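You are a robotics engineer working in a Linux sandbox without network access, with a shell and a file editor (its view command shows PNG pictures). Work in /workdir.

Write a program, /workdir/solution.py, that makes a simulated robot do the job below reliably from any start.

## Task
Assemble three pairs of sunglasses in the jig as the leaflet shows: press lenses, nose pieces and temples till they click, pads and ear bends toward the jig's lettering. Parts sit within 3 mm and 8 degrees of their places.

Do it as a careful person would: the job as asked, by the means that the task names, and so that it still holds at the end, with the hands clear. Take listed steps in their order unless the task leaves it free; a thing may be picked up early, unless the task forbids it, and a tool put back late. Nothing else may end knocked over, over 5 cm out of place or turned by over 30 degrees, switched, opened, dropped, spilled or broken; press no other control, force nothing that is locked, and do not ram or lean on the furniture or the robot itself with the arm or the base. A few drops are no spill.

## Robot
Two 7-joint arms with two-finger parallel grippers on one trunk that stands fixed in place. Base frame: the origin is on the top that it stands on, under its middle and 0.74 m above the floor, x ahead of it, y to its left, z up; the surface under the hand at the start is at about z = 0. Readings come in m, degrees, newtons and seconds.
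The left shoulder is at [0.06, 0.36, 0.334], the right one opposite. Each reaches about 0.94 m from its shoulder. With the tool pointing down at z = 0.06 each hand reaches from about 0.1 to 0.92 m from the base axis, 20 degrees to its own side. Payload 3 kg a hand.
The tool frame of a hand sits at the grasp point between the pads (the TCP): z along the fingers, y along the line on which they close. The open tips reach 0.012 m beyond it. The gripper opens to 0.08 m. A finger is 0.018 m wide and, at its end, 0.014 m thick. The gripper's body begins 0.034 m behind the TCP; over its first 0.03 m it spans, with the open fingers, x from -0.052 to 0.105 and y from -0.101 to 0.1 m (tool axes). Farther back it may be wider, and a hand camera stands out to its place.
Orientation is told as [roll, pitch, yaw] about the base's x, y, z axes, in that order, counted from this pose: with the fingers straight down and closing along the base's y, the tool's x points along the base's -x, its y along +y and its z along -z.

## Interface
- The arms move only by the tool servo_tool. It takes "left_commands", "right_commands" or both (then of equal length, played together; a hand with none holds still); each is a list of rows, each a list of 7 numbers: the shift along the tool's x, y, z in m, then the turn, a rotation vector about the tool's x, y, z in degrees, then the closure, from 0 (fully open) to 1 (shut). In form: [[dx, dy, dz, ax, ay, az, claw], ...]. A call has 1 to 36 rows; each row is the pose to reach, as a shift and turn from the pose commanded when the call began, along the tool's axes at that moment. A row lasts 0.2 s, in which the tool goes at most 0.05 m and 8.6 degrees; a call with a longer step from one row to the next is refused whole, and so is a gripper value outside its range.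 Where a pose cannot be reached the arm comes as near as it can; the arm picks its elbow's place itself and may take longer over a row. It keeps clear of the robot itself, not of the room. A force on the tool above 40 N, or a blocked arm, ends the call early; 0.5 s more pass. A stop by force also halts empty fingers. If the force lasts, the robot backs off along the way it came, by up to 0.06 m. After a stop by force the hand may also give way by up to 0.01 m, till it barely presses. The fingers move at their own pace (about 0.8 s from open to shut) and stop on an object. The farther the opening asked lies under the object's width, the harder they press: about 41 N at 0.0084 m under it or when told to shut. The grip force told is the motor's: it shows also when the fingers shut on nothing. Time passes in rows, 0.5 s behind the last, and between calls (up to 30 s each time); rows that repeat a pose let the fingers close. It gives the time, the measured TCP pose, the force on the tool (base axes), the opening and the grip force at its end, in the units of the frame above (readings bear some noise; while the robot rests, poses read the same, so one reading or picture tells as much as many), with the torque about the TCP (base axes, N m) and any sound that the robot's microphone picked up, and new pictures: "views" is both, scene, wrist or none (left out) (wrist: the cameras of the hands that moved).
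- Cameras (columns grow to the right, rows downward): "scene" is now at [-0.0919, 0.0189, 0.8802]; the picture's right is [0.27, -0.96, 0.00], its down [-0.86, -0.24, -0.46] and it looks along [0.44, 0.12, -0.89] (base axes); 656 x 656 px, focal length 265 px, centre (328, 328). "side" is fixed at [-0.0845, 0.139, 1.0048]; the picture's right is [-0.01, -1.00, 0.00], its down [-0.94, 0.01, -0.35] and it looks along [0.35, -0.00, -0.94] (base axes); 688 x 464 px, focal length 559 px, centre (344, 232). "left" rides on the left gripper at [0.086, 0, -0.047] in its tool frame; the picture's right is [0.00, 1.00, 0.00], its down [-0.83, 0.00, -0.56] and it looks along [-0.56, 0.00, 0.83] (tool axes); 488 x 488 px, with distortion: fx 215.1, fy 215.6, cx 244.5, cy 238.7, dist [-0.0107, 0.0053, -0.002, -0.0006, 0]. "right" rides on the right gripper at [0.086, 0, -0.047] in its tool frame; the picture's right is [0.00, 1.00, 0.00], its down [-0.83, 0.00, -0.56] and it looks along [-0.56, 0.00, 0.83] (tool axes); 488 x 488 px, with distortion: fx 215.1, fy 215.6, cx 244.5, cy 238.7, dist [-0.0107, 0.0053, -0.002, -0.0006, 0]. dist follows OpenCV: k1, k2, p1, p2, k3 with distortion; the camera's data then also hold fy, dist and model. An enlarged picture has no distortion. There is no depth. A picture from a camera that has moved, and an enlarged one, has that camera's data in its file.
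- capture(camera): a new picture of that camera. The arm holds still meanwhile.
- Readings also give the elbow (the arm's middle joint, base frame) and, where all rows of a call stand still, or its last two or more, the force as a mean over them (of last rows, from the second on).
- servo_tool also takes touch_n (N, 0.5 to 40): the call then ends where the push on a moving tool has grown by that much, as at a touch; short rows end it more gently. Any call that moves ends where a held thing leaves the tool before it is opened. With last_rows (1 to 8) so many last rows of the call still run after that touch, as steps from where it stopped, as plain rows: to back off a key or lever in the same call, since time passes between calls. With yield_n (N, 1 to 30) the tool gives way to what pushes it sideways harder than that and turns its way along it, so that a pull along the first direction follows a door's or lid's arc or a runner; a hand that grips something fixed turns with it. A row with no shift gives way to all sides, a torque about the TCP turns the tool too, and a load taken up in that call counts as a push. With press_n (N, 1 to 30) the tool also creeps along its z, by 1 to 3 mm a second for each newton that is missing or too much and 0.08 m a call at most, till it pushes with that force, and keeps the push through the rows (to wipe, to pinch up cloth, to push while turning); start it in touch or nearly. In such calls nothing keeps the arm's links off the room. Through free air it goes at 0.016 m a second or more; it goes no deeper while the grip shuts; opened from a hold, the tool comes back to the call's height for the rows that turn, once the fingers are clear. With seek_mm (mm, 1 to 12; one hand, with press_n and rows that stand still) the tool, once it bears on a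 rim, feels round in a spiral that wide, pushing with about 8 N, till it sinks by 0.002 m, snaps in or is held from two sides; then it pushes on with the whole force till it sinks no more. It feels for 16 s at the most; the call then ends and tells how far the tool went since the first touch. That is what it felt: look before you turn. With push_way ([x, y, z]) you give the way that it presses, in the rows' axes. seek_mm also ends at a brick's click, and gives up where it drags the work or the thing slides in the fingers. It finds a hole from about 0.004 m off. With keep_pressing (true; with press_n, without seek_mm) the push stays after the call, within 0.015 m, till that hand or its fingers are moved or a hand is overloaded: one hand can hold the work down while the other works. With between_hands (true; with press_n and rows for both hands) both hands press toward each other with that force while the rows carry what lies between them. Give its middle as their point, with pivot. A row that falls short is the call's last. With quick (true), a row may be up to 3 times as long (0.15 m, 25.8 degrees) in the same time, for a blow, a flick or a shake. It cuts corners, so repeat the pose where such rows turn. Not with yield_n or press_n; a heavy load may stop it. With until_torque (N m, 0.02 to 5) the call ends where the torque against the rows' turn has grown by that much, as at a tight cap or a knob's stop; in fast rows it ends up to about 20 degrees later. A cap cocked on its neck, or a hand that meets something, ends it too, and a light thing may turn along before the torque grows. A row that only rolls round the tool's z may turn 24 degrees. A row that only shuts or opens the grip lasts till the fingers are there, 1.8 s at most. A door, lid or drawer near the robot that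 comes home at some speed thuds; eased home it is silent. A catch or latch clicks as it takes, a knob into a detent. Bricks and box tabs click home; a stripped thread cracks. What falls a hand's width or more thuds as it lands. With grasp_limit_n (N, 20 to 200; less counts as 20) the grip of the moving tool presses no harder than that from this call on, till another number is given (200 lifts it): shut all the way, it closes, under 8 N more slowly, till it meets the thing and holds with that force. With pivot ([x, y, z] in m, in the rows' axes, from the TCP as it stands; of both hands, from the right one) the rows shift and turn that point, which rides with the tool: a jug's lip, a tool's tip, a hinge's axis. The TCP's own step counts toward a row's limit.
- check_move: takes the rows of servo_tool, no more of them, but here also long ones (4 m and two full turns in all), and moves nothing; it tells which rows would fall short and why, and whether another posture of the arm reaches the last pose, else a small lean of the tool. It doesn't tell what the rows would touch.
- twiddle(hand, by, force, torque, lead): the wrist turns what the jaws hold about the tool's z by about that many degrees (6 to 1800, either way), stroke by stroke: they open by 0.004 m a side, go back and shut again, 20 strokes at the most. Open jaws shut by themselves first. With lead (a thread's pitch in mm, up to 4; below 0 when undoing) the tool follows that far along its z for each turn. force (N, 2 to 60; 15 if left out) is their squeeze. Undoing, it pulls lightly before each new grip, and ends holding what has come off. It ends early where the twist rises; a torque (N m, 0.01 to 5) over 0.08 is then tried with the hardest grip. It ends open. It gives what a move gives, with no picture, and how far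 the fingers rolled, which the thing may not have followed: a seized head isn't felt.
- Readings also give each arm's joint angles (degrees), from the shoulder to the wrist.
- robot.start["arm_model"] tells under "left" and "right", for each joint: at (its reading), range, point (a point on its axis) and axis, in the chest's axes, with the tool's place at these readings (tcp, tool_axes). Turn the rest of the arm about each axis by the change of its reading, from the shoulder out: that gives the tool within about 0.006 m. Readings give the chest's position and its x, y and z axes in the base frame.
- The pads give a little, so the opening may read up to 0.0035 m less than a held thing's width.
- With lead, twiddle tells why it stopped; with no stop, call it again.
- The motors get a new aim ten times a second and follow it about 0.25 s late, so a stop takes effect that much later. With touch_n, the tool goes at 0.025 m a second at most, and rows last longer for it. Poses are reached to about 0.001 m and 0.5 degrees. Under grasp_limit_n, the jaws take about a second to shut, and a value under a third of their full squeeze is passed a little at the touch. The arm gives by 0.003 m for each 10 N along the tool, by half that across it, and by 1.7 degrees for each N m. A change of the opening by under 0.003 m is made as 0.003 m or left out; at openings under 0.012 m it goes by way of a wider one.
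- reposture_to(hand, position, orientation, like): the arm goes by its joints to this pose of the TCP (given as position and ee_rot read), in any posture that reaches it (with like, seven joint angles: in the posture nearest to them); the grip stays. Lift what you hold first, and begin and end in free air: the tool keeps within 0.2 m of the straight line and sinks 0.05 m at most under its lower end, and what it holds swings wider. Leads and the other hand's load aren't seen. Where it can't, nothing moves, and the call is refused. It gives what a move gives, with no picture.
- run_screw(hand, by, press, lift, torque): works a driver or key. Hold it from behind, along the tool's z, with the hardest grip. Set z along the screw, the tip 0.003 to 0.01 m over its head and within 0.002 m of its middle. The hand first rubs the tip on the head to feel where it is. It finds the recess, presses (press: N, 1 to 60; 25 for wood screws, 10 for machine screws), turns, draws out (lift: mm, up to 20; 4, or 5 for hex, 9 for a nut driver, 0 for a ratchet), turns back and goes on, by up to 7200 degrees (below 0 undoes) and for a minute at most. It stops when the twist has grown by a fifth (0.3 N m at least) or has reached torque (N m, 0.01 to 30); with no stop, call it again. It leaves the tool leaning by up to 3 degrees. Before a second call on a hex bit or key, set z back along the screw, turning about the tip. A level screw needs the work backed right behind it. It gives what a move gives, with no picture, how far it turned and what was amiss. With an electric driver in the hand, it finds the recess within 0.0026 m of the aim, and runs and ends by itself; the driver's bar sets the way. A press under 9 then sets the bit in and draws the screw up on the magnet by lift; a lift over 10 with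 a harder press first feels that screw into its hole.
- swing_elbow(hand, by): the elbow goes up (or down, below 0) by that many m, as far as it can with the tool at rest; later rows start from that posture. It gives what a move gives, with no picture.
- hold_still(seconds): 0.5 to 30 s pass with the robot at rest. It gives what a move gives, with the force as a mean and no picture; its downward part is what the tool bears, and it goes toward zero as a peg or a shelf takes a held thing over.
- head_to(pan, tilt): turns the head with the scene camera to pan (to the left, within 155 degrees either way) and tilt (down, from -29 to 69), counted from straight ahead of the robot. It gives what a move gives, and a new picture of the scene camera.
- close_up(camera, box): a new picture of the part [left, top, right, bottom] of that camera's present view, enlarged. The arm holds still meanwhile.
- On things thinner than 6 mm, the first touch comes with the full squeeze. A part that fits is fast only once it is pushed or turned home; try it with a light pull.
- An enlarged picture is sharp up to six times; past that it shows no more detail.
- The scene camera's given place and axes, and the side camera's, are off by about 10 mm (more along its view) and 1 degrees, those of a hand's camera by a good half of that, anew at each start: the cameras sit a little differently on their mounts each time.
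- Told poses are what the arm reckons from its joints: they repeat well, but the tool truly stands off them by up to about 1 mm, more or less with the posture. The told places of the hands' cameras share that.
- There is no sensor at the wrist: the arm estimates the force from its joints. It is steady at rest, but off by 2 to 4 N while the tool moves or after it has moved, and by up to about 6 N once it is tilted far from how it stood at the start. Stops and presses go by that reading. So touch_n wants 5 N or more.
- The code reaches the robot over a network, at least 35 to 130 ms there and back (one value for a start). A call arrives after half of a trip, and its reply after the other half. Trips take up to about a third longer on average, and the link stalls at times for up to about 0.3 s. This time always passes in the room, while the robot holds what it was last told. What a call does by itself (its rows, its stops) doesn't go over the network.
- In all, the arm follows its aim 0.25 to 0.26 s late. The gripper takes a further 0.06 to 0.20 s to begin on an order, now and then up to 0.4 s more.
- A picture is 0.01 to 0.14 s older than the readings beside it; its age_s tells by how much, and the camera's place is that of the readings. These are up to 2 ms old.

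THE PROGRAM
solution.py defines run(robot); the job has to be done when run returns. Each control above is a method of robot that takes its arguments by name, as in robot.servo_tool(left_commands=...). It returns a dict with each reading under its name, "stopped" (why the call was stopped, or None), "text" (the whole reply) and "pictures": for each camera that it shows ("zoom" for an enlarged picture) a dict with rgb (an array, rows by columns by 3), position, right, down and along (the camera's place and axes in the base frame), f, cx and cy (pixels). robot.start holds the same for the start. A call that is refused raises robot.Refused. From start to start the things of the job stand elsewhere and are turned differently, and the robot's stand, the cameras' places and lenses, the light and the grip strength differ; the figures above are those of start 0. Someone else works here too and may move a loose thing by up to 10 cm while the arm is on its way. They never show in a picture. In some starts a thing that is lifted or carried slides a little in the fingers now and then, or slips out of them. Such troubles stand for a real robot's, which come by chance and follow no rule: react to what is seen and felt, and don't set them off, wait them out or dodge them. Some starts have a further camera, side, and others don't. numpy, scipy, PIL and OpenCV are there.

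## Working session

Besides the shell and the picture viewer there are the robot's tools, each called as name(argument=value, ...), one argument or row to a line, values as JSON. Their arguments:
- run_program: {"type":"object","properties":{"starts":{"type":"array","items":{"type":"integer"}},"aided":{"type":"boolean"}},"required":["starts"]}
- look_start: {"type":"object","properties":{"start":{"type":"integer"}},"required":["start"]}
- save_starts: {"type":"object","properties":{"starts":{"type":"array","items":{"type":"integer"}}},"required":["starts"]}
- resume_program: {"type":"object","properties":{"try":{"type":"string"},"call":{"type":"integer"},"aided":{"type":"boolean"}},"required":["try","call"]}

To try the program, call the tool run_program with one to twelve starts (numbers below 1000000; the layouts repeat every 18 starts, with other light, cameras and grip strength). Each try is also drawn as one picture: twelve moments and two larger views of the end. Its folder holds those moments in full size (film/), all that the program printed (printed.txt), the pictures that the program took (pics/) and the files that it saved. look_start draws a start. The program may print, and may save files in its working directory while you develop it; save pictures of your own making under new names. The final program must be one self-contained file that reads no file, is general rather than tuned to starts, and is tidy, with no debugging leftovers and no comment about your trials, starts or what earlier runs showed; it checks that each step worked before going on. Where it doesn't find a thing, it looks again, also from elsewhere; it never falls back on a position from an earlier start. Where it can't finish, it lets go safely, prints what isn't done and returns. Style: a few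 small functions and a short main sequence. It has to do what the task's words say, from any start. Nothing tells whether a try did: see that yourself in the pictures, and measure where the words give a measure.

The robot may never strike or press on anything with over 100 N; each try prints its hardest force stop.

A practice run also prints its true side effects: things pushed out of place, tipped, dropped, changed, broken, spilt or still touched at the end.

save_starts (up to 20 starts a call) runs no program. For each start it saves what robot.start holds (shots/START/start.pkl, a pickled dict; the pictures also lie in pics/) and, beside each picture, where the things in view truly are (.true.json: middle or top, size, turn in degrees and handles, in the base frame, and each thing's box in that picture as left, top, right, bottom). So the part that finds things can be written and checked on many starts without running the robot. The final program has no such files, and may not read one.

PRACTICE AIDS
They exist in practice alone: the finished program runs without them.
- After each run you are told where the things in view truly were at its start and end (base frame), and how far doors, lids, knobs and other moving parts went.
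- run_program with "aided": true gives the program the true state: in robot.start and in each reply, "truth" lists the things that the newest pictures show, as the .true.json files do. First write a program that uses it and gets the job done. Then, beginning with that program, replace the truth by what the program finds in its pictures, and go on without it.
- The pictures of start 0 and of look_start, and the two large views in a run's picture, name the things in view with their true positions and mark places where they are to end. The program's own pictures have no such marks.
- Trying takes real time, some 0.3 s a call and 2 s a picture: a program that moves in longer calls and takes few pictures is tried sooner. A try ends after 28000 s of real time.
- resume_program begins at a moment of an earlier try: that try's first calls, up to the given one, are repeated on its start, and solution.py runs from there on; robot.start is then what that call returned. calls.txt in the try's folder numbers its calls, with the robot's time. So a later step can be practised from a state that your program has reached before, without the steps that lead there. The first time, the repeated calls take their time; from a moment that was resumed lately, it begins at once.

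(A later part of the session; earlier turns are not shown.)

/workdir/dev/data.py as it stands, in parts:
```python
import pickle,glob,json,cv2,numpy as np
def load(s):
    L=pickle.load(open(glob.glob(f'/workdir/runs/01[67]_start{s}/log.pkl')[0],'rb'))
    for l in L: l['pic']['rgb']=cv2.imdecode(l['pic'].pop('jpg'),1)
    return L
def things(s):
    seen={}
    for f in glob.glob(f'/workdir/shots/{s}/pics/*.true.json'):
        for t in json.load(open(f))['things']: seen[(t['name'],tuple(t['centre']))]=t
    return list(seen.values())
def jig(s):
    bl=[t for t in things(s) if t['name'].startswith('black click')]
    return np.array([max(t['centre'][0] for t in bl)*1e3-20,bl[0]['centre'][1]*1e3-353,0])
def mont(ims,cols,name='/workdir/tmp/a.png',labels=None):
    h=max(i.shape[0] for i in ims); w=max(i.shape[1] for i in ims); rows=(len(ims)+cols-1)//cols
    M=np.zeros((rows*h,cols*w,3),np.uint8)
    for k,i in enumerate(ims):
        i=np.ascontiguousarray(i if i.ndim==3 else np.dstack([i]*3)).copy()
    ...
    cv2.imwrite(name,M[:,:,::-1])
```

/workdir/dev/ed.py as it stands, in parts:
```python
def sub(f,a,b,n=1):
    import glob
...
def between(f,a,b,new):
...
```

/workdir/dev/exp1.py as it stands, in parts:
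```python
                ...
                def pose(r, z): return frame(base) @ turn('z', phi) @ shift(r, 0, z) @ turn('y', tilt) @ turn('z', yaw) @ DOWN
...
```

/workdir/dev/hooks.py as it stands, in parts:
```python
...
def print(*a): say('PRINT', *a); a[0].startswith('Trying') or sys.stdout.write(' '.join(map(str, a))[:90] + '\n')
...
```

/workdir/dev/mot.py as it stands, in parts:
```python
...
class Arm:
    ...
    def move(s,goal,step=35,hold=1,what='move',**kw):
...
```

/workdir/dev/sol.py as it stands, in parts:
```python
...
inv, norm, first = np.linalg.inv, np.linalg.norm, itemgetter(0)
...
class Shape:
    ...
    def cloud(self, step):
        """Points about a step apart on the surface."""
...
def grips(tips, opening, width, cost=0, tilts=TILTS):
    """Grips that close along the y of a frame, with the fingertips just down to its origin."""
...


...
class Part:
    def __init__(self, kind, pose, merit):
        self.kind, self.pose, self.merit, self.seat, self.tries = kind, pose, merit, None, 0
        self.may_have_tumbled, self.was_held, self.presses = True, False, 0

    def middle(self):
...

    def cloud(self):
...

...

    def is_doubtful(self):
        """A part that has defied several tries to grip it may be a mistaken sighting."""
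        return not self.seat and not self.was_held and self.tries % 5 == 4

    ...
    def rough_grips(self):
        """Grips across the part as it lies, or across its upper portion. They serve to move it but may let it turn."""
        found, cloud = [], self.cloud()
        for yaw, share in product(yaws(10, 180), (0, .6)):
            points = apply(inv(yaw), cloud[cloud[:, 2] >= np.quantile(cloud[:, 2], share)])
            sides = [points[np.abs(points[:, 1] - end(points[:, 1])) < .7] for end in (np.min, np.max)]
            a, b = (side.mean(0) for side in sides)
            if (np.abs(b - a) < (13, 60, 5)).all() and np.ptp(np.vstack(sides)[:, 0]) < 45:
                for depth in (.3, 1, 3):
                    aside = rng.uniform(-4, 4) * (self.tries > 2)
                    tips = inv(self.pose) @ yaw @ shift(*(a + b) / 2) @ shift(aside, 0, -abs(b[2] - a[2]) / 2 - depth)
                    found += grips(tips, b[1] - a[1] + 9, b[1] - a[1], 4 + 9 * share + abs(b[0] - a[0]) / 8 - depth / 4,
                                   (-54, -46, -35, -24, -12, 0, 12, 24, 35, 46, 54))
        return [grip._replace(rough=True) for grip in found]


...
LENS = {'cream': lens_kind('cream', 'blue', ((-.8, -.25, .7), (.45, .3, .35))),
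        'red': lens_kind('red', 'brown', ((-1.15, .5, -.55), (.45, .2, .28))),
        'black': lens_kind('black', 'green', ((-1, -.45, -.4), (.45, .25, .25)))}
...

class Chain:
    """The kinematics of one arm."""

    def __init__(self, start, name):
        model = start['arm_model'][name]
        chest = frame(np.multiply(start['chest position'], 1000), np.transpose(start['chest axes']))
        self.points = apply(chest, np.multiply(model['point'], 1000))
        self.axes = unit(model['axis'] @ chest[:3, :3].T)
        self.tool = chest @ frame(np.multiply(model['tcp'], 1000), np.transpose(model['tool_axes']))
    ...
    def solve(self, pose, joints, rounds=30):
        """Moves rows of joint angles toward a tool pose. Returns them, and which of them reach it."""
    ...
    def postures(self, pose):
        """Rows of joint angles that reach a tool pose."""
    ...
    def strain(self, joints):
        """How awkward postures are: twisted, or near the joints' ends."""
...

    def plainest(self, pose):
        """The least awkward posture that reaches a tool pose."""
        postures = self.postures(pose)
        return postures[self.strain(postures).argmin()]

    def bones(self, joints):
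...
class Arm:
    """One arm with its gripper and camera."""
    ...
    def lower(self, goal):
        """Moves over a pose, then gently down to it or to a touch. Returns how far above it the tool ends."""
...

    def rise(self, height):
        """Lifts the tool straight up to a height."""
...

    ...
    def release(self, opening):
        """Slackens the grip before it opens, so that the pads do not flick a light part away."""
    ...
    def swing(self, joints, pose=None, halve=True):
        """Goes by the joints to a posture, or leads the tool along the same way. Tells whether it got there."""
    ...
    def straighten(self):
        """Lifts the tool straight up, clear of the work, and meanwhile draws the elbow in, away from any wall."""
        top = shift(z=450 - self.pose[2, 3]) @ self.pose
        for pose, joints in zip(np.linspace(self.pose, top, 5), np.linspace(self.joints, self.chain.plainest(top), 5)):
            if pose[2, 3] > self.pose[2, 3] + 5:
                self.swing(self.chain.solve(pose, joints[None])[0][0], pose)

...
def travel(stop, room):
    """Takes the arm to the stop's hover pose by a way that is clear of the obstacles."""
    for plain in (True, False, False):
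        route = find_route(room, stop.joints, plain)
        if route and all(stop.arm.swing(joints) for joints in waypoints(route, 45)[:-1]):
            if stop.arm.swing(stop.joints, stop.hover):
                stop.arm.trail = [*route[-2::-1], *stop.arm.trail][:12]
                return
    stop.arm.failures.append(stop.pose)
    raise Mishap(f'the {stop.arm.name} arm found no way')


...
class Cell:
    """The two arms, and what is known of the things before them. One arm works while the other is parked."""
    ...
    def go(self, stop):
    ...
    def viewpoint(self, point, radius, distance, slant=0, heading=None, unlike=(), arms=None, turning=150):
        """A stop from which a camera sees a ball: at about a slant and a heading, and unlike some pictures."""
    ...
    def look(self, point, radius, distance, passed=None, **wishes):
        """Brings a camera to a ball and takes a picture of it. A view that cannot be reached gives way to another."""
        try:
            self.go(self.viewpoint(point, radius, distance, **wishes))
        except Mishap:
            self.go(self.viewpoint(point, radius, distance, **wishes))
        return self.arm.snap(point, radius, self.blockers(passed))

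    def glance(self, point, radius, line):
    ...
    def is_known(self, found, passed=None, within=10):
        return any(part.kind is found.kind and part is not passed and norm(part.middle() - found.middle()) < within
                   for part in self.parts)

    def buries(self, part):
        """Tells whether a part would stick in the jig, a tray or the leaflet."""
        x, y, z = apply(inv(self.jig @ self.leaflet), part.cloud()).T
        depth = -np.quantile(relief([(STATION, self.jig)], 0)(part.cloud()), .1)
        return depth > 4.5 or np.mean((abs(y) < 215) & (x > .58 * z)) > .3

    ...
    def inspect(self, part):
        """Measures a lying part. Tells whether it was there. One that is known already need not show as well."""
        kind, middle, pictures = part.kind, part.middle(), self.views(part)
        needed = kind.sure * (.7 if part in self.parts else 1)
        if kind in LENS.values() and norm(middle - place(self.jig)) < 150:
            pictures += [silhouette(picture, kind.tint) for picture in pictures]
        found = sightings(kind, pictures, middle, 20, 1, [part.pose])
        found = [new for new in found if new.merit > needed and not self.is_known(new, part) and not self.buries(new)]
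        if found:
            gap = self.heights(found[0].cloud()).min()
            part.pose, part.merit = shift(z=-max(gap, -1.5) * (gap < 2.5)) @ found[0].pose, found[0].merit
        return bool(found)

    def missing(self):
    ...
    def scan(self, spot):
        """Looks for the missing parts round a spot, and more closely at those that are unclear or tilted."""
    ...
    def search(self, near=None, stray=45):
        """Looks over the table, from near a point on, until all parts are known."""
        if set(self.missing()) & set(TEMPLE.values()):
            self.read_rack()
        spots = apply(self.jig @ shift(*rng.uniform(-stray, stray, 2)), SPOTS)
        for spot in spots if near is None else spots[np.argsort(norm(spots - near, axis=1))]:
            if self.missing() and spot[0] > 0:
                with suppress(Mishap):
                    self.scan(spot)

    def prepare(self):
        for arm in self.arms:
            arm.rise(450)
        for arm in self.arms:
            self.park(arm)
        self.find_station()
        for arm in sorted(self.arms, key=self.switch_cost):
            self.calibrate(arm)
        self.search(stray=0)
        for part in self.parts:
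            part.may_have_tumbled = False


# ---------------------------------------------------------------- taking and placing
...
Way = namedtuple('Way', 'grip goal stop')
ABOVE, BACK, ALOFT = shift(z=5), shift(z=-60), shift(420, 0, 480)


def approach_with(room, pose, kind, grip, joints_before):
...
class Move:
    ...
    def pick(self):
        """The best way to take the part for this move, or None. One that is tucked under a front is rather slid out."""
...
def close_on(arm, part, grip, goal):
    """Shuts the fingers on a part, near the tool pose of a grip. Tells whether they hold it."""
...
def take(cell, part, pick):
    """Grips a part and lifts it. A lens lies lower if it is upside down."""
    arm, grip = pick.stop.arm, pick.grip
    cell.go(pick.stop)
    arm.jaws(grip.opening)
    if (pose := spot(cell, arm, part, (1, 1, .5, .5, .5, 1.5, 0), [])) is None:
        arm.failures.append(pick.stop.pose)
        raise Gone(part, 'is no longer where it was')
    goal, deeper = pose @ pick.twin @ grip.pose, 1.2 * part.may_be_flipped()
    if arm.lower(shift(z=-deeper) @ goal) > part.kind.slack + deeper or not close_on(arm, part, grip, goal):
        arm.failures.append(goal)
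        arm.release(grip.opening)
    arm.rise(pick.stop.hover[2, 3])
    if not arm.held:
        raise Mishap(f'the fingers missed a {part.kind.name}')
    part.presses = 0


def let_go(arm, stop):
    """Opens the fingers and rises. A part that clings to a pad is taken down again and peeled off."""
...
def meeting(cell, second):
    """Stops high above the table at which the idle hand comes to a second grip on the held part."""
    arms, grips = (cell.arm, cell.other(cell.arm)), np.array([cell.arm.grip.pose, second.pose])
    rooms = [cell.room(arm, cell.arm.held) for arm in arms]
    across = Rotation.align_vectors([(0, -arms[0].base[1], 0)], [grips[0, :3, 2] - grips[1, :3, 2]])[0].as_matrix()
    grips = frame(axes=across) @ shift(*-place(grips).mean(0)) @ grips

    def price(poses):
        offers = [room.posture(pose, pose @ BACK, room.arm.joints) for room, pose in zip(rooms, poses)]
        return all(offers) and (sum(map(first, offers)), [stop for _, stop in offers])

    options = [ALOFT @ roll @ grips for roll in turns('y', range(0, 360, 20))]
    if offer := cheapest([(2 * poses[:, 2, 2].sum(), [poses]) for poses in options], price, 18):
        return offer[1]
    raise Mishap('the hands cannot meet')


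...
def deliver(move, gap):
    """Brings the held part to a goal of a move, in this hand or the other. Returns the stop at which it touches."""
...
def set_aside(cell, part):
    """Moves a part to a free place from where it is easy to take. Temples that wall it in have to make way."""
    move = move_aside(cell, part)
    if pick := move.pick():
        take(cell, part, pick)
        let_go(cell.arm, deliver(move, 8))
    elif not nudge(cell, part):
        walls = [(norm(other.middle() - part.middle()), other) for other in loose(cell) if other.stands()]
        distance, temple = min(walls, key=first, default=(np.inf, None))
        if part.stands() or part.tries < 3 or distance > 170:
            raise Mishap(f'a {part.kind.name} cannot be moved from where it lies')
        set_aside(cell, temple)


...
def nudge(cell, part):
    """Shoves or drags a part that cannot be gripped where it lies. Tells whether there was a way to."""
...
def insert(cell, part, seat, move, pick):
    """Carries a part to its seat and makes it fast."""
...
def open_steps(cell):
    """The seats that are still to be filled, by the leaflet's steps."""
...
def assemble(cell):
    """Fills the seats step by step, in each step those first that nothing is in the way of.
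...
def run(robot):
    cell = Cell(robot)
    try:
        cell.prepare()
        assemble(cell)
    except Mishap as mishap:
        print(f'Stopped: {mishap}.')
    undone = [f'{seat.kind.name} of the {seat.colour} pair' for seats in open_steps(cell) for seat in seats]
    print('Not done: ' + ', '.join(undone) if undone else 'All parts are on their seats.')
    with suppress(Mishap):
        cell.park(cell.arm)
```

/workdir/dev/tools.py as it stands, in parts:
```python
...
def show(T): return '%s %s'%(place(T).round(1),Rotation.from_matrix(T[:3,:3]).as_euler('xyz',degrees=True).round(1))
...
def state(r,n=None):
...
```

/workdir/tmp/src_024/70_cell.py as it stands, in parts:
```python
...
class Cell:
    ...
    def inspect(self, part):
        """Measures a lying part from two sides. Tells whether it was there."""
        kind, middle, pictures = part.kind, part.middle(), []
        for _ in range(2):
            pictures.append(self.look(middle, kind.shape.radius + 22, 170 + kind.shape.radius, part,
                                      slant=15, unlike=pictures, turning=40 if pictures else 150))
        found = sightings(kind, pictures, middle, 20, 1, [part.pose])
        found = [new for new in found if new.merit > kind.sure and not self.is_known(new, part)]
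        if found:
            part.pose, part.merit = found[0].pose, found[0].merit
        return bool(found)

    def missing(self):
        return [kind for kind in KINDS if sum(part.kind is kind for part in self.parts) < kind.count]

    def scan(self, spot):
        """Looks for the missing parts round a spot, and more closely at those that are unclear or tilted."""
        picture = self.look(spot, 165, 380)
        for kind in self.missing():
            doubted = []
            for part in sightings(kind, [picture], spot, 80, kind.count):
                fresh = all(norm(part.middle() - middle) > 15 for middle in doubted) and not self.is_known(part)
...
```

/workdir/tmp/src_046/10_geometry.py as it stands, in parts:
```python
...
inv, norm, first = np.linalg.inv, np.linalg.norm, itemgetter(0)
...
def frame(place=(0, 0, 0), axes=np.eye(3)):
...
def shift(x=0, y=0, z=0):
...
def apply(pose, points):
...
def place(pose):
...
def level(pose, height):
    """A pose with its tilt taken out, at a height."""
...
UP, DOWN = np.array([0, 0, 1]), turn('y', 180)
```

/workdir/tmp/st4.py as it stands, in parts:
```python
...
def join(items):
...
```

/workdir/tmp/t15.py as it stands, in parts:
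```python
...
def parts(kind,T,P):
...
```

```bash
cd /workdir; cat > tmp/t30.py <<'E'
import sys; sys.path.insert(0,'dev')
from tools import *
for n in (720,740,745,770,780,790,830):
    c=state('046_start118',n)
    print(n,[(show(inv(c.jig)@p.pose),round(p.merit,2),p.tries) for p in c.parts if p.kind is LENS['cream'] and not p.seat])
E
python tmp/t30.py; grep -n "fingers missed" runs/04[3-6]*/log.txt runs/03[6-9]*/log.txt | awk -F'missed a' '{print $2}' | sort | uniq -c
```

```text
720 [('[-175.5 -112.4   -0.5] [-2.8  1.3 62.8]', np.float64(0.49), 4)]
740 [('[-175.5 -112.4   -0.5] [-2.8  1.3 62.8]', np.float64(0.49), 4)]
745 [('[-175.5 -112.4   -0.5] [-2.8  1.3 62.8]', np.float64(0.49), 4)]
770 [('[-175.5 -112.4   -0.5] [-2.8  1.3 62.8]', np.float64(0.49), 4), ('[-172.2 -113.4   11.4] [42.6 20.6 82.4]', np.float64(0.35), 0)]
780 [('[-175.5 -112.4   -0.5] [-2.8  1.3 62.8]', np.float64(0.49), 4), ('[-172.6 -114.7   12.1] [ 43.1 -15.8  40.6]', np.float64(0.35), 0)]
790 [('[-175.5 -112.4   -0.5] [-2.8  1.3 62.8]', np.float64(0.49), 4), ('[-172.6 -114.7   12.1] [ 43.1 -15.8  40.6]', np.float64(0.35), 0)]
830 [('[-175.5 -112.4   -0.5] [-2.8  1.3 62.8]', np.float64(0.49), 4), ('[-172.2 -113.5   11. ] [43.2 20.3 82.4]', np.float64(0.32), 0)]
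      8  black front.
      2  black temple.
     30  blue lens.
     14  cream front.
      1  cream temple.
     10  green lens.
     13  nose piece.
      2  red front.
      1  red temple.
```

```bash
cd /workdir; cat > tmp/t31.py <<'E'
import sys; sys.path.insert(0,'dev')
from tools import *
c=state('046_start116',1290); print(show(c.leaflet))
E
python tmp/t31.py; python tmp/v.py 046_start116 269 270 337 338 389 390; cat dev/hooks.py; grep -n "^LEAFLET\|^SHEET" -A3 src/20_shapes.py
```

```text
[169.3  -2.7   0. ] [0.  0.  0.8]


# ================================================================ DEV HOOKS
import os, pickle, time, traceback, sys
np.set_printoptions(suppress=True, linewidth=200, precision=1)
_G = dict(n=0, t=0, pic=0, truth=None, quiet=0, cell=None)
def say(*a):
    with open('log.txt', 'a') as f: f.write('%4d %5.0f %4.0f ' % (_G['n'], _G['t'], time.process_time()) + ' '.join(str(x) for x in a) + '\n')
def _show(T): return '%s%s' % (place(T).round(1), Rotation.from_matrix(T[:3, :3]).as_euler('xyz', degrees=True).round(1))
def _rel(T):
    c = _G['cell']; return _show(T if c is None or c.jig is None else inv(c.jig) @ T)
class _Proxy:
    def __init__(s, r): s.r, s.start, s.Refused = r, r.start, r.Refused
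    def __getattr__(s, name):
        def call(**kw):
            try: r = getattr(s.r, name)(**kw)
            except s.r.Refused as e:
                _G['n'] += 1; say('   REFUSED', name, str(e)[:200], {k: np.round(v, 3) for k, v in kw.items() if k in ('position', 'like')}); raise
            _G['n'] += 1; _G['t'] = r.get('t', _G['t'])
            if _G['t'] > 3800: raise RuntimeError('dev time cap')
            if r.get('truth') is not None: _G['truth'] = r['truth']
            if name != 'close_up':
                h = kw.get('hand') or ('left' if 'left_commands' in kw else 'right')
                extra = [l for l in r['text'].split('\n') if l and not l.startswith(('left_', 'right_', 't:', 'chest', 'head', 'truth', 'left joints', 'right joints', 'stopped in', 'stops so'))]
                say('   .', name[:5], h[0], {k: v for k, v in kw.items() if k.endswith('_n') or k.endswith('_mm')} or '', np.array(r[h + '_position']) * 1e3, np.array(r[h + '_ee_rot']).round().astype(int),
                    'F', np.array(r[h + '_contact_force']).round().astype(int), 'w%.1f' % (r[h + '_gripper_width'] * 1e3), 'q%s' % np.array(r[h + '_joint angles']).round().astype(int) if name[0] == 'r' else '',
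                    ' | '.join(extra)[:200], ('STOP ' + r['stopped'][-110:]) if r['stopped'] else '')
            return r
        return call
def _wrap(owner, name, after=None, before=None):
    f = getattr(owner, name) if owner else globals()[name]
    def g(*a, **k):
        if before: before(*a, **k)
        r = f(*a, **k)
        try: after and after(r, *a, **k)
        except Exception as e: say('HOOK ERROR', name, repr(e))
        return r
    setattr(owner, name, g) if owner else globals().__setitem__(name, g)
def _snapped(P, arm, *a, **k):
    _G['pic'] += 1; P.id = _G['pic']; os.makedirs('p', exist_ok=True)
    pickle.dump(dict(png=cv2.imencode('.jpg', P.image[:, :, ::-1], [1, 96])[1], camera=P.camera, focal=P.focal, centre=P.centre, grey=P.grey, tool=arm.pose, hand=arm.name,
                     blockers=[(s.triangles, T) for s, T in P.blockers], truth=_G['truth']), open('p/%d.pkl' % P.id, 'wb'))
    say('   pic', P.id, arm.name[0])
def _name(shape):
    return next((k.name for k in KINDS if k.shape is shape), 'JIG' if shape is JIG else 'STATION' if shape is STATION else 'SHEET' if shape is SHEET else 'fingers')
def _fitted(T, shape, guess, pictures, *a, **k):
    with open('fits.pkl', 'ab') as f: pickle.dump((_name(shape), [p.id for p in pictures], guess, T, a), f)
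    if not _G['quiet']: say('  fit', _name(shape), [p.id for p in pictures], _rel(T), 'd', twist(inv(guess) @ T), 'sup %.2f' % support(shape, T, pictures[0], .45))
def _true(part):
    key = part.kind.name.replace(' front', ' sunglass').replace(' temple', ' click')
    T = [t for t in _G['truth'] or [] if key in t['name']]
    if not T: return ''
    t = min(T, key=lambda t: norm(np.array(t['centre']) * 1e3 - part.middle()))
    return 'TRUE d%s tilt %s' % (part.middle() - np.array(t['centre']) * 1e3, t['tilt'])
def _hush(*a, **k): _G['quiet'] += 1
def _sighted(found, kind, pictures, *a, **k):
    _G['quiet'] -= 1
    with open('sight.pkl', 'ab') as f: pickle.dump((kind.name, [p.id for p in pictures], [(p.merit, p.pose) for p in found]), f)
    if found and (found[0].merit > .1 or len(pictures) > 1):
        say('  sight', kind.name, [p.id for p in pictures], ' '.join('%.2f' % p.merit for p in found), _rel(found[0].pose), _true(found[0]))
def _planned(k, move):
    say(' plan', move.kind.name, k and '%s cost %.1f open %d%s pick %s' % (k.stop.arm.name, k.grip.cost, k.grip.opening, ' rough' * k.grip.rough, _rel(k.stop.pose @ DOWN)))
def _state(cell, seat):
    say('WORK', seat.kind.name, seat.colour, seat.place)
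    os.makedirs('s', exist_ok=True)
    pickle.dump(dict(jig=cell.jig, leaflet=cell.leaflet, arm=cell.arm and cell.arm.name, arms=[(a.mount, a.grey, a.claw, a.aim, a.joints) for a in cell.arms], pic=_G['pic'], n=_G['n'],
                     parts=[(p.kind.name, p.pose, p.merit, p.seat and (p.seat.colour, p.seat.place), p.tries) for p in cell.parts], tumbled=[p.may_have_tumbled for p in cell.parts]), open('s/%d.pkl' % _G['n'], 'wb'))
_wrap(None, 'silhouette', lambda r, p, *a: setattr(r, 'id', p.id)); _wrap(Arm, 'snap', _snapped); _wrap(None, 'fit', _fitted); _wrap(None, 'sightings', _sighted, _hush); _wrap(Move, 'pick', _planned); _wrap(None, 'work_on', None, _state)
_wrap(Cell, '__init__', lambda r, c, *a: _G.update(cell=c))
_wrap(Cell, 'calibrate', lambda r, c, arm: say('CALIB', arm.name, twist(arm.mount).round(2).tolist(), _show(c.jig), arm.grey))
_wrap(Cell, 'read_rack', lambda r, c: say('RACK', [(p.kind.name[:3], round(float(p.merit), 2)) for p in c.parts]))
_wrap(Cell, 'search', lambda r, c, *a, **k: say('SEARCHED missing', [k.name for k in c.missing()]))
_wrap(None, 'measure_hold', lambda r, arm, *a: say(' HOLD', arm.held.kind.name, twist(inv(_G['g0']) @ arm.grip.pose)), lambda arm, *a: _G.update(g0=arm.grip.pose))
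_wrap(Arm, 'lower', lambda r, arm, goal: arm.held and say(' GAP', arm.held.kind.name, '%.1f' % (r - 2)))
_wrap(None, 'press_home', lambda r, c, part, *a: say(' PRESSED', part.kind.name, r))
_wrap(None, 'insert', lambda r, c, part, *a: say('DONE', part.kind.name, _rel(part.pose)))
_wrap(None, 'lies_at', lambda r, p, goal: misfit(p, goal) < 10 and say(' YAW', p.kind.name, r, twist(inv(goal) @ p.pose), '%.1f' % misfit(p, goal), [t['yaw'] for t in _G['truth'] or [] if norm(np.array(t['centre']) * 1e3 - p.middle()) < 8]))
_wrap(None, 'check_fronts', lambda r, c: say(' ASIDE', 'FRONTS', len(c.seated_fronts())))
_wrap(None, 'coax', None, lambda *a: say(' ASIDE', 'COAX'))
_wrap(None, 'nudge', None, lambda c, part: say(' ASIDE', 'NUDGE'))
_wrap(None, 'set_aside', None, lambda c, part: say(' ASIDE', part.kind.name))
_wrap(None, 'hand_over', lambda r, c, g: say(' PASSED', twist(inv(g.pose) @ c.arm.grip.pose), 'w', c.arm.width), lambda c, g: say(' ASIDE', 'RELAY'))
_wrap(None, 'bow', lambda r, *a: say('  bow', np.round(r, 2).tolist()))
_wrap(None, 'check_side', lambda r, c: say(' ASIDE', 'side %s' % ('flipped' if (inv(_G['g1']) @ c.arm.grip.pose)[2, 2] < 0 else 'same')), lambda c: _G.update(g1=c.arm.grip.pose))
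_wrap(None, 'set_on', None, lambda c, way, gap: say('  put', _rel(way.stop.pose @ DOWN), 'goal', _rel(way.goal)))
def print(*a): say('PRINT', *a); a[0].startswith('Trying') or sys.stdout.write(' '.join(map(str, a))[:90] + '\n')
def _modes(mode):
    """practice faults: flip = lenses put upside down, dropX = parts let fall while carried, tossX = the same from a steeply leaning hand"""
    R = np.random.default_rng(_G['start']); all_steps = list(STEPS); dropped = Counter()
    if mode == 'flip':
        STEPS[:] = all_steps[:2]
        def spoil(cell, seats):
            for kind in LENS.values() if seats is all_steps[1] else []:
                try:
                    part = max(loose(cell, kind), key=lambda p: p.pose[2, 2]); say('WORK spoil', kind.name)
                    measure(cell, part); m = move_aside(cell, part); down = m.goals[:, 2, 2] < 0
                    m = Move(cell, part, m.goals[down][:12], turns('y', [0]), m.costs[:1, down][:, :12]); m.may_pass = lambda: True
                    m.second_grips = None; gs = [g._replace(pose=kind.flips[1] @ g.pose) for g in kind.grips if g.cost < 1.2]
                    m.seconds = cache(lambda arm: sorted([(6 + c + w.grip.cost, w) for c, w in filter(None, [m.way(arm, g, arm.parked) for g in gs])], key=first))
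                    if not (k := m.pick()): continue
                    take(cell, part, k); stop = deliver(m, 8); let_go(cell.arm, stop)
                    part.pose = shift(z=1) @ part.pose @ kind.flips[1]; part.may_have_tumbled = True; part.tries = -2
                except Mishap as e: say('PRINT spoil', e); recover(cell, e)
        _wrap(None, 'work_on', None, lambda cell, seat: seat.kind in LENS.values() and not _G.get('spoilt') and (_G.update(spoilt=1), spoil(cell, all_steps[1])))
    if mode == 'fronts': STEPS[:] = all_steps[:1]
    if mode == 'lay':
        STEPS[:] = [all_steps[0], all_steps[3]]
        def lay(r, cell):
            for _ in range(2):
                try: set_aside(cell, min([p for p in cell.parts if p.stands()], key=lambda p: p.pose[0, 3]))
                except Mishap as e: say('PRINT spoil', e); recover(cell, e)
        _wrap(Cell, 'prepare', lay)
    if mode[:5] == 'shove':
        STEPS[:] = all_steps[:3]
        def shove(cell):
            if len(open_steps(cell)) == 1 and not _G.get('spoilt'):
                _G['spoilt'] = 1
                for colour, off in eval(mode[5:]):
                    front = next(p for p in cell.parts if p.kind is FRONT[colour]); seat, goal = front.seat, front.pose; say('WORK spoil', colour)
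                    try:
                        m = Move(cell, front, (goal @ shift(off[0], 0, 3) @ turn('z', off[1]))[None], turns('x', [0]))
                        take(cell, front, m.pick()); let_go(cell.arm, deliver(m, 9))
                    except Exception as e: say('PRINT spoil', repr(e))
                    front.pose = goal
        _wrap(None, 'check_fronts', None, shove)
    if mode == 'nose': STEPS[:] = [all_steps[0], all_steps[2]]
    if mode[:4] in ('drop', 'toss'):
        k = 'FLNT'.index(mode[4]); STEPS[:] = [all_steps[i] for i in sorted({0, k})]
        def drop(cell, way, gap):
            arm = cell.arm; part = arm.held; stop = way.stop
            if gap < 8 and part.kind in [s.kind for s in all_steps[k]] and dropped[part.kind] < (3 if k == 2 else 1) and sum(dropped.values()) < 3:
                dropped[part.kind] += 1; blend = R.uniform(0, 1)
                joints = arm.joints + blend * (stop.joints - arm.joints); pose = arm.chain.forward(joints[None])[0][0]
                pose = shift(z=25) @ pose @ turn('y', R.uniform(-25, 25)); joints = arm.chain.solve(pose, joints[None])[0][0]
                if mode[:4] == 'toss':
                    tries = [frame(place(cell.jig) + (R.uniform(-190, -150), R.uniform(-80, 80), 95)) @ yaw @ turn('y', -80) @ DOWN for yaw in yaws(20)]
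                    room = cell.room(arm); tries = [t for t in tries if room.around_hand(t[None])[0] > 10]
                    offer = cheapest([(0, (t, t, arm.joints)) for t in tries], room.posture)
                    if offer: pose, joints = offer[1].pose, offer[1].joints
                cell.go(Stop(arm, pose, pose, joints)); say('PRINT DROP', part.kind.name)
                arm.robot.servo_tool(**{arm.name + '_commands': [[0] * 6 + [max(0, 1 - (arm.width + 25) / 80)]] * 3}); arm.play([arm.aim] * 6)
        _wrap(None, 'set_on', None, drop)
def _which(robot):
    """the start's number, by its saved first picture"""
    best = (9, 0)
    for n in dict(l.split() for l in open('/workdir/tmp/modes.txt')):
        S = pickle.load(open(f'/workdir/shots/{n}/start.pkl', 'rb'))
        best = min(best, (sum(np.abs(np.subtract(S['pictures'][c]['position'], robot.start['pictures'][c]['position'])).sum() for c in ('left', 'right', 'scene')), int(n)))
    return best[1] if best[0] < .001 else 0
_run = run
def run(robot):
    proxy = _Proxy(robot); _G['start'] = 0 if os.path.exists('/workdir/tmp/resume.txt') else _which(robot)
    _modes(dict(l.split() for l in open('/workdir/tmp/modes.txt')).get(str(_G['start']), ''))
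    if os.path.exists('/workdir/tmp/resume.txt'):
        folder, n = open('/workdir/tmp/resume.txt').read().split()
        S = pickle.load(open(f'/workdir/runs/{folder}/s/{n}.pkl', 'rb')); first = pickle.load(open(f'/workdir/runs/{folder}/start.pkl', 'rb'))
        _G.update(n=S['n'], pic=S['pic']); proxy.start = first
        def prepare(c):
            c.leaflet = S['leaflet']; c.set_jig(S['jig']); c.arm = next((a for a in c.arms if a.name == S['arm']), None)
            for a, (a.mount, a.grey, a.claw, a.aim, _) in zip(c.arms, S['arms']): a.read(robot.start)
            for name, pose, m, seat, tries in S['parts']:
                p = Part(next(k for k in KINDS if k.name == name), pose, m); p.tries = tries; p.may_have_tumbled = S.get('tumbled', [0] * 99)[len(c.parts)]; c.parts.append(p)
                p.seat = seat and next(s for step in STEPS for s in step if s.kind is p.kind and (s.colour, s.place[1]) == (seat[0], seat[1][1]))
        Cell.prepare = prepare
    else:
        pickle.dump(dict(robot.start), open('start.pkl', 'wb'))
    try: _run(proxy)
    except Exception:
        say(traceback.format_exc()); sys.stdout.write(traceback.format_exc()[-200:])
    say('END')
if os.path.exists('/workdir/tmp/steps.txt'): STEPS[:] = STEPS[:int(open('/workdir/tmp/steps.txt').read())]
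161:SHEET = Shape(solid([rectangle(0, 0, 0, 1, 215), rectangle(152, 0, 264, 1, 215)]))
162:LEAFLET = Shape(solid([rectangle(86, 0, 0, 87, 220), rectangle(163, 0, 268, 10, 220)]))
163-SURROUNDINGS = Shape(box(-140, 130, -700, -445, 0, 8), box(-115, 115, -700, -465, 0, 170),
164-                     box(130, 370, -900, -500, 0, 275), box(365, 366, -900, 610, 0, 1000),
165-                     box(-700, 365, 595, 596, 0, 1000))
```

View /workdir/tmp/a.png

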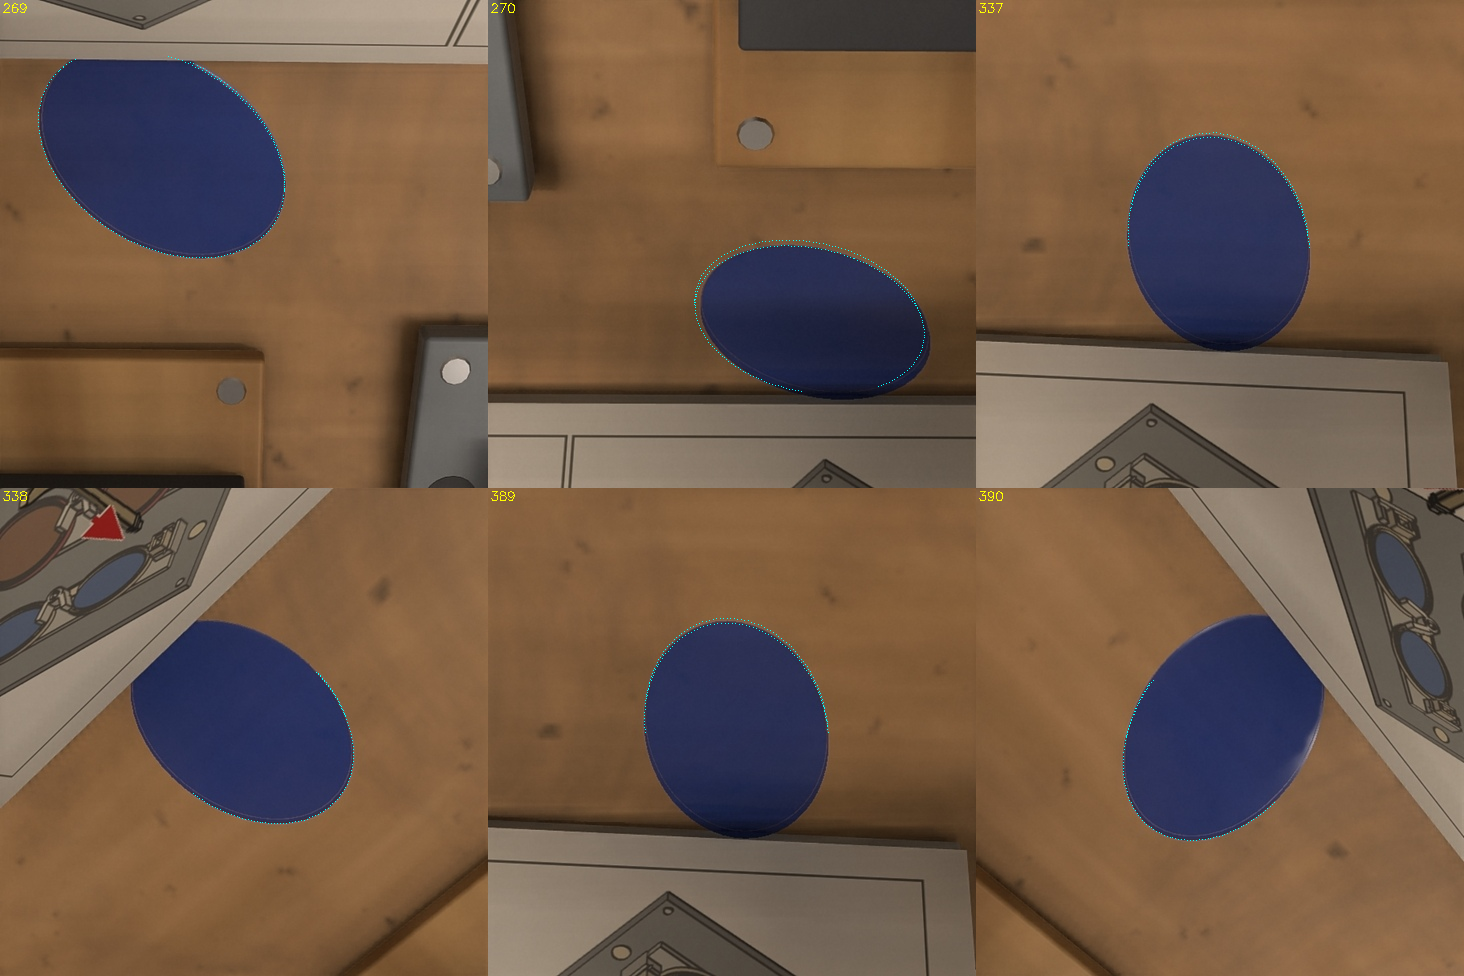

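```bash
cd /workdir; cat > tmp/e2.py <<'E'
import sys; sys.path.insert(0,'dev')
from ed import *
sub('50','''                self.swing(self.chain.solve(pose, joints[None])[0][0], pose)''','''                self.swing(joints, pose)''')
# parts
sub('40','''        self.may_have_tumbled, self.was_held, self.presses = True, False, 0
''','''        self.may_have_tumbled, self.was_held, self.presses, self.misses = True, False, 0, 0
''')
sub('40','''    def is_doubtful(self):''','''    def is_flat(self):
        """Tells whether this is a lens on the bare table, which the fingertips easily ride over."""
        return self.cloud()[:, 2].max() < 6.5

    def eludes(self):
        return self.is_flat() and self.misses > 1

    def is_doubtful(self):''')
sub('40','''        found, cloud = [], self.cloud()
''','''        found, cloud, skew = [], self.cloud(), 6 if self.is_flat() else 13
''')
sub('40','(np.abs(b - a) < (13, 60, 5))','(np.abs(b - a) < (skew, 60, 5))')
# cell
sub('70','''        return any(part.kind is found.kind and part is not passed and norm(part.middle() - found.middle()) < within
                   for part in self.parts)
''','''        return any(norm((part.middle() - found.middle())[:2]) < (within if part.seat else max(15, within))
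                   for part in self.parts if part.kind is found.kind and part is not passed)
''')
sub('70','''        """Tells whether a part would stick in the jig, a tray or the leaflet."""''','''        """Tells whether a part would stick in the jig, a tray or the leaflet, whose lower edge is a little raised."""''')
sub('70','(x > .58 * z)) > .3','(x > np.maximum(15, .58 * z))) > .3')
sub('70','''            gap = self.heights(found[0].cloud()).min()
            part.pose, part.merit = shift(z=-max(gap, -1.5) * (gap < 2.5)) @ found[0].pose, found[0].merit
        return bool(found)
''','''            part.pose, part.merit = found[0].pose, found[0].merit
            self.settle(part)
        return bool(found)

    def settle(self, part):
        """Lets a measured part rest on what is just under it, and a flat one lie level."""
        if part.is_flat():
            normal = part.pose[:3, 2] * np.sign(part.pose[2, 2])
            part.pose = frame(place(part.pose), turn_between(normal, UP) @ part.pose[:3, :3])
        gap = self.heights(part.cloud()).min()
        part.pose = shift(z=-max(gap, -1.5) * (gap < 2.5)) @ part.pose
''')
sub('70','''                with suppress(Mishap):
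                    self.scan(spot)
''','''                with suppress(Mishap):
                    self.scan(spot)
        for part in self.parts:
            part.tries += part.is_doubtful()
''')
sub('70','''        for arm in self.arms:
            arm.rise(450)
''','''        """Parks the arms, finds the station and the parts, and calibrates the cameras."""
        for arm in self.arms:
            arm.straighten()
''')
# job
sub('80','''    across = Rotation.align_vectors([(0, -arms[0].base[1], 0)], [grips[0, :3, 2] - grips[1, :3, 2]])[0].as_matrix()
''','''    across = turn_between(grips[0, :3, 2] - grips[1, :3, 2], (0, -arms[0].base[1], 0))
''')
sub('80','''    """Grips a part and lifts it. A lens lies lower if it is upside down."""''','''    """Grips a part and lifts it. A lens lies lower if it is upside down. The fingertips may stop on what bears it."""''')
sub('80','''    if arm.lower(shift(z=-deeper) @ goal) > part.kind.slack + deeper or not close_on(arm, part, grip, goal):
        arm.failures.append(goal)
        arm.release(grip.opening)
    arm.rise(stop.hover[2, 3])'''.replace('stop.hover','pick.stop.hover'),'''    slack = part.kind.slack + deeper - min(0, cell.heights(apply(goal, TIP_CORNERS)).min())
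    if arm.lower(shift(z=-deeper) @ goal) > slack or not close_on(arm, part, grip, goal):
        part.misses += 1
        arm.failures.append(goal)
        arm.release(grip.opening)
    arm.rise(pick.stop.hover[2, 3])''')
sub('80','''    part.presses = 0
''','''    part.presses = part.misses = 0
''')
sub('80','''ABOVE, BACK, ALOFT = shift(z=5), shift(z=-60), shift(420, 0, 480)
''','''ABOVE, BACK, ALOFT = shift(z=5), shift(z=-60), shift(420, 0, 480)
TIP_CORNERS = ((-9, 0, 12.5), (9, 0, 12.5))
''')
sub('80','''    if pick := move.pick():
        take(cell, part, pick)
        let_go(cell.arm, deliver(move, 8))
    elif not nudge(cell, part):
''','''    pick = move.pick()
    if (part.eludes() or not pick) and nudge(cell, part):
        part.misses = 0
    elif pick:
        take(cell, part, pick)
        let_go(cell.arm, deliver(move, 8))
    else:
''')
sub('80','''        if pick := move.pick():
            return insert(cell, part, seat, move, pick)''','''        if not part.eludes() and (pick := move.pick()):
            return insert(cell, part, seat, move, pick)''')
between('80','def run(robot):',None,'''def persist(step, *arguments):
    """Does a step, in up to three tries."""
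    for _ in range(2):
        try:
            return step(*arguments)
        except Mishap as mishap:
            print(f'Trying again: {mishap}.')
    return step(*arguments)


def run(robot):
    cell = Cell(robot)
    try:
        persist(cell.prepare)
        assemble(cell)
    except Mishap as mishap:
        print(f'Stopped: {mishap}.')
    undone = [f'{seat.kind.name} of the {seat.colour} pair' for seats in open_steps(cell) for seat in seats]
    print('Not done: ' + ', '.join(undone) if undone else 'All parts are on their seats.')
    if cell.arm:
        with suppress(Mishap):
            persist(cell.park, cell.arm)
''')
E
python tmp/e2.py; cat src/10_geometry.py | sed -n 1,140p
```

```text
"""Assemble three pairs of sunglasses in the jig.

Lengths are in mm, angles in degrees, and poses are 4x4 matrices in the base frame.
"""
from collections import Counter, namedtuple
from contextlib import suppress
from dataclasses import dataclass
from functools import cache
from itertools import islice, product
from operator import itemgetter

import cv2
import numpy as np
from scipy import fft
from scipy.optimize import least_squares
from scipy.spatial import ConvexHull, KDTree
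from scipy.spatial.transform import Rotation

inv, norm, first = np.linalg.inv, np.linalg.norm, itemgetter(0)
rng = np.random.default_rng(0)


# ---------------------------------------------------------------- poses

def frame(place=(0, 0, 0), axes=np.eye(3)):
    pose = np.zeros(np.shape(place)[:-1] + (4, 4))
    pose[..., :3, :3], pose[..., :3, 3], pose[..., 3, 3] = axes, place, 1
    return pose


def shift(x=0, y=0, z=0):
    return frame((x, y, z))


def turn(axes, *angles):
    return frame(axes=Rotation.from_euler(axes, np.squeeze(angles), degrees=True).as_matrix())


def turns(axis, angles):
    return np.array([turn(axis, angle) for angle in angles])


def twist(pose):
    """A pose as six numbers: its shift and its rotation vector."""
    angles = Rotation.from_matrix(pose[..., :3, :3]).as_rotvec(degrees=True)
    return np.concatenate([pose[..., :3, 3], angles], -1)


def untwist(six):
    six = np.array(six, float)
    return frame(six[..., :3], Rotation.from_rotvec(six[..., 3:], degrees=True).as_matrix())


def apply(pose, points):
    return np.atleast_2d(points) @ np.swapaxes(pose[..., :3, :3], -1, -2) + pose[..., None, :3, 3]


def unit(vectors):
    return vectors / (norm(vectors, axis=-1, keepdims=True) + 1e-12)


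def place(pose):
    return pose[..., :3, 3]


def angle(a, b):
    return np.degrees(np.arccos(np.clip(unit(a) @ unit(b), -1, 1)))


def lowest(poses, points):
    return (poses[..., 2, :3] @ points.T).min(-1) + poses[..., 2, 3]


def level(pose, height):
    """A pose with its tilt taken out, at a height."""
    return shift(*place(pose)[:2], height) @ turn('z', np.degrees(np.arctan2(pose[1, 0], pose[0, 0])))


def roll_pitch_yaw(pose):
    (ahead, _, _), (_, cosine, sine), (drop, _, _) = (inv(level(pose, 0)) @ pose)[:3, :3]
    return np.degrees(np.arctan2((-sine, -drop, pose[1, 0]), (cosine, ahead, pose[0, 0])))


UP, DOWN = np.array([0, 0, 1]), turn('y', 180)
```

```bash
cd /workdir; cat > tmp/e3.py <<'E'
import sys; sys.path.insert(0,'dev')
from ed import *
sub('10','''def twist(pose):''','''def turn_between(a, b):
    """The shortest rotation from one direction to another."""
    return Rotation.align_vectors([b], [a])[0].as_matrix()


def twist(pose):''')
between('80','def persist(','def run(robot):','')
sub('80','persist(cell.prepare)','cell.prepare()')
sub('50','''class Chain:''','''def persist(step, *arguments):
    """Does a step, in up to three tries."""
    for _ in range(2):
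        try:
            return step(*arguments)
        except Mishap as mishap:
            print(f'Trying again: {mishap}.')
    return step(*arguments)


class Chain:''')
sub('50','''        postures = self.postures(pose)
        return postures[self.strain(postures).argmin()]
''','''        return min(self.postures(pose), key=lambda joints: self.strain(joints[None])[0], default=self.rest)
''')
sub('50','''The least awkward posture that reaches a tool pose."""''','''The least awkward posture that reaches a tool pose, or the first one where none does."""''')
sub('70','''        try:
            self.go(self.viewpoint(point, radius, distance, **wishes))
        except Mishap:
            self.go(self.viewpoint(point, radius, distance, **wishes))
''','''        persist(lambda: self.go(self.viewpoint(point, radius, distance, **wishes)))
''')
between('70','    def prepare(self):',None,'''    def prepare(self):
        """Parks the arms, finds the station, calibrates the cameras and finds the parts."""
        for step, arm in product((Arm.straighten, self.park), self.arms):
            persist(step, arm)
        persist(self.find_station)
        for arm in sorted(self.arms, key=self.switch_cost):
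            persist(self.calibrate, arm)
        persist(lambda: self.search(stray=0))
        for part in self.parts:
            part.may_have_tumbled = False


''')
E
python tmp/e3.py; ./build.sh dev; awk 'length>120' dev/sol.py; tail -25 src/70_cell.py | cat -A | tail -5; cat tmp/t10.py; cat tmp/t20.py; cat tmp/why.py | head -40
```

```text
        persist(lambda: self.search(stray=0))$
        for part in self.parts:$
            part.may_have_tumbled = False$
$
$
import sys; sys.path.insert(0,'/workdir/tmp')
from why import *
class Stop_(Exception): pass
def go(self,stop): raise Stop_(stop)
Cell.go=go; Arm.jaws=lambda *a,**k:None
import sol
och=sol.cheapest
def test(r,n,x,y):
    c=state(r,n); p=near(c,x,y)
    for b in c.arms: b.width=30
    print(r,p.kind.name,show(inv(c.jig)@p.pose),'tucks',c.tucks(p),'tries',p.tries); t=time.time()
    p.tries=1
    k=move_aside(c,p).pick(); print(' pick',k and (k.stop.arm.name,k.grip.cost,show(inv(c.jig)@k.stop.pose@DOWN)),time.time()-t); t=time.time()
    last=[]
    def ch(o,pr,*a):
        r=och(o,pr,*a); last.append(r); return r
    sol.cheapest=ch
    try: nudge(c,p)
    except Stop_ as s: o=last[-1]; print(' nudge %.1f'%o[0],o[1][0].arm.name,show(inv(c.jig)@o[1][0].pose@DOWN),o[1][1:],time.time()-t)
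    except Mishap as e: print(' ',e,time.time()-t)
    sol.cheapest=och
if __name__=='__main__':
    test('036_start42',644,-19,3); test('036_start37',661,57,215); test('036_start40',725,40,-83); test('036_start46',1794,-35,6); test('036_start46',1819,-39,-39); test('036_start46',1829,-35,-72)
import sys; sys.path.insert(0,'/workdir/tmp')
from t10 import *
import t10
def setup(x,y,yaw,z=0.3):
    c=state('039_start91',260); p=near(c,-145,370)
    p.pose=c.jig@shift(x,y,z)@turn('z',yaw); p.tries=1
    for b in c.arms: b.joints,b.pose,b.aim,b.width=b.parked,b.parking,b.parking,30
    return c,p
def plan(c,p):
    t=time.time(); k=move_aside(c,p).pick(); print(' pick',k and (k.stop.arm.name,k.grip.cost,show(inv(c.jig)@k.stop.pose@DOWN)),'%.1f'%(time.time()-t)); t=time.time()
    last=[]
    def ch(o,pr,*a):
        r=och(o,pr,*a); last.append(r); return r
    sol.cheapest=ch
    try: nudge(c,p)
    except Stop_ as s:
        o=last[-1]; print(' nudge %.1f'%o[0],o[1][0].arm.name,show(inv(c.jig)@o[1][0].pose@DOWN),o[1][1:],o[1][0].joints.round(),'%.1f'%(time.time()-t)); k=k or o[1][0]
    except Mishap as e: print(' ',e,time.time()-t)
    sol.cheapest=och
    return k
if __name__=='__main__':
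    c,p=setup(-158,355,-44); print(show(c.jig)); s=plan(c,p); table(c,p,rough=True)
import sys; sys.path.insert(0,'/workdir/dev')
from tools import *
def why(room,pose,hand,load,jb):
    points = room.points[norm(room.points[:, :2] - place(pose)[:2], axis=1) < 240]
    sn = clearance(pose[None], hand, points, 4)[0]
    if sn<.2: return 'snug%.1f'%sn
    line = frame(np.outer(np.arange(8, 210, 8), UP)) @ pose
    overhead = points[points[:, 2] > max(35, place(pose)[2] - 20)]
    r = np.minimum(clearance(line, hand, points), clearance(line@load[1], load[0], overhead))
    free = (np.minimum.accumulate(r) > .2) & (np.minimum(r, clearance(line@load[1], load[0], points)) > 5)
    h = np.nonzero(free[4:])[0] + 4
    if not len(h): return 'line'
    ch=room.arm.chain; hover=line[h[0]]
    high=ch.postures(hover)
    if not len(high): return 'noIK'
    low,us=ch.solve(pose,high)
    if not us.any(): return 'noIKlow'
    rm=room.around_arm(np.vstack([high,low])).reshape(2,-1).min(0)
    o=room.posture(pose,hover,jb)
    if o: return 'OK%.1f'%o[0]
    return 'post '+' '.join('r%d/j%d/q%d'%(a,b,c) for a,b,c,u in zip(rm,np.abs(high-low).max(1),low[:,2],us) if u)
def table(c,part,pose=None,rough=False,arms=None,only=None):
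    pose=part.pose if pose is None else pose; k=part.kind
    for a in arms or c.arms:
        room=c.room(a,part); C=Counter(); ex={}
        for i,(tw,g) in enumerate([*product(k.twins,k.grips),*product([np.eye(4)],part.rough_grips() if rough else [])]):
            T=pose@tw@g.pose
            if T[2,2]<-.55 and abs(T[2,1])<.6:
                w=why(room,T,hand_boxes(g.width,g.opening),(k.box,inv(g.pose)),a.joints); key=w[:4].rstrip('0123456789.-'); C[key]+=1; ex.setdefault(key,[]).append((w,int(angle(-T[:3,2],UP)),round(float(g.cost),1)))
        print(a.name,dict(C)); 
        for key in ex:
            if key in('OK','post'): print('   ',ex[key][:6])
            if key=='snug': print('   best snug',max(ex[key],key=lambda e:float(e[0][4:])))
def first_state(r):
    ns=sorted(int(f.split('/')[-1][:-4]) for f in glob.glob(rundir(r)+'/s/*.pkl')); c=state(r,ns[0])
    for b in c.arms: b.joints,b.pose,b.width=b.parked,b.parking,30
    return c
def near(c,x,y): return min(c.parts,key=lambda p:norm(place(inv(c.jig)@p.pose)[:2]-(x,y)))
if __name__=='__main__':
    r,x,y=sys.argv[1],float(sys.argv[2]),float(sys.argv[3]); c=first_state(r); p=near(c,x,y)
```

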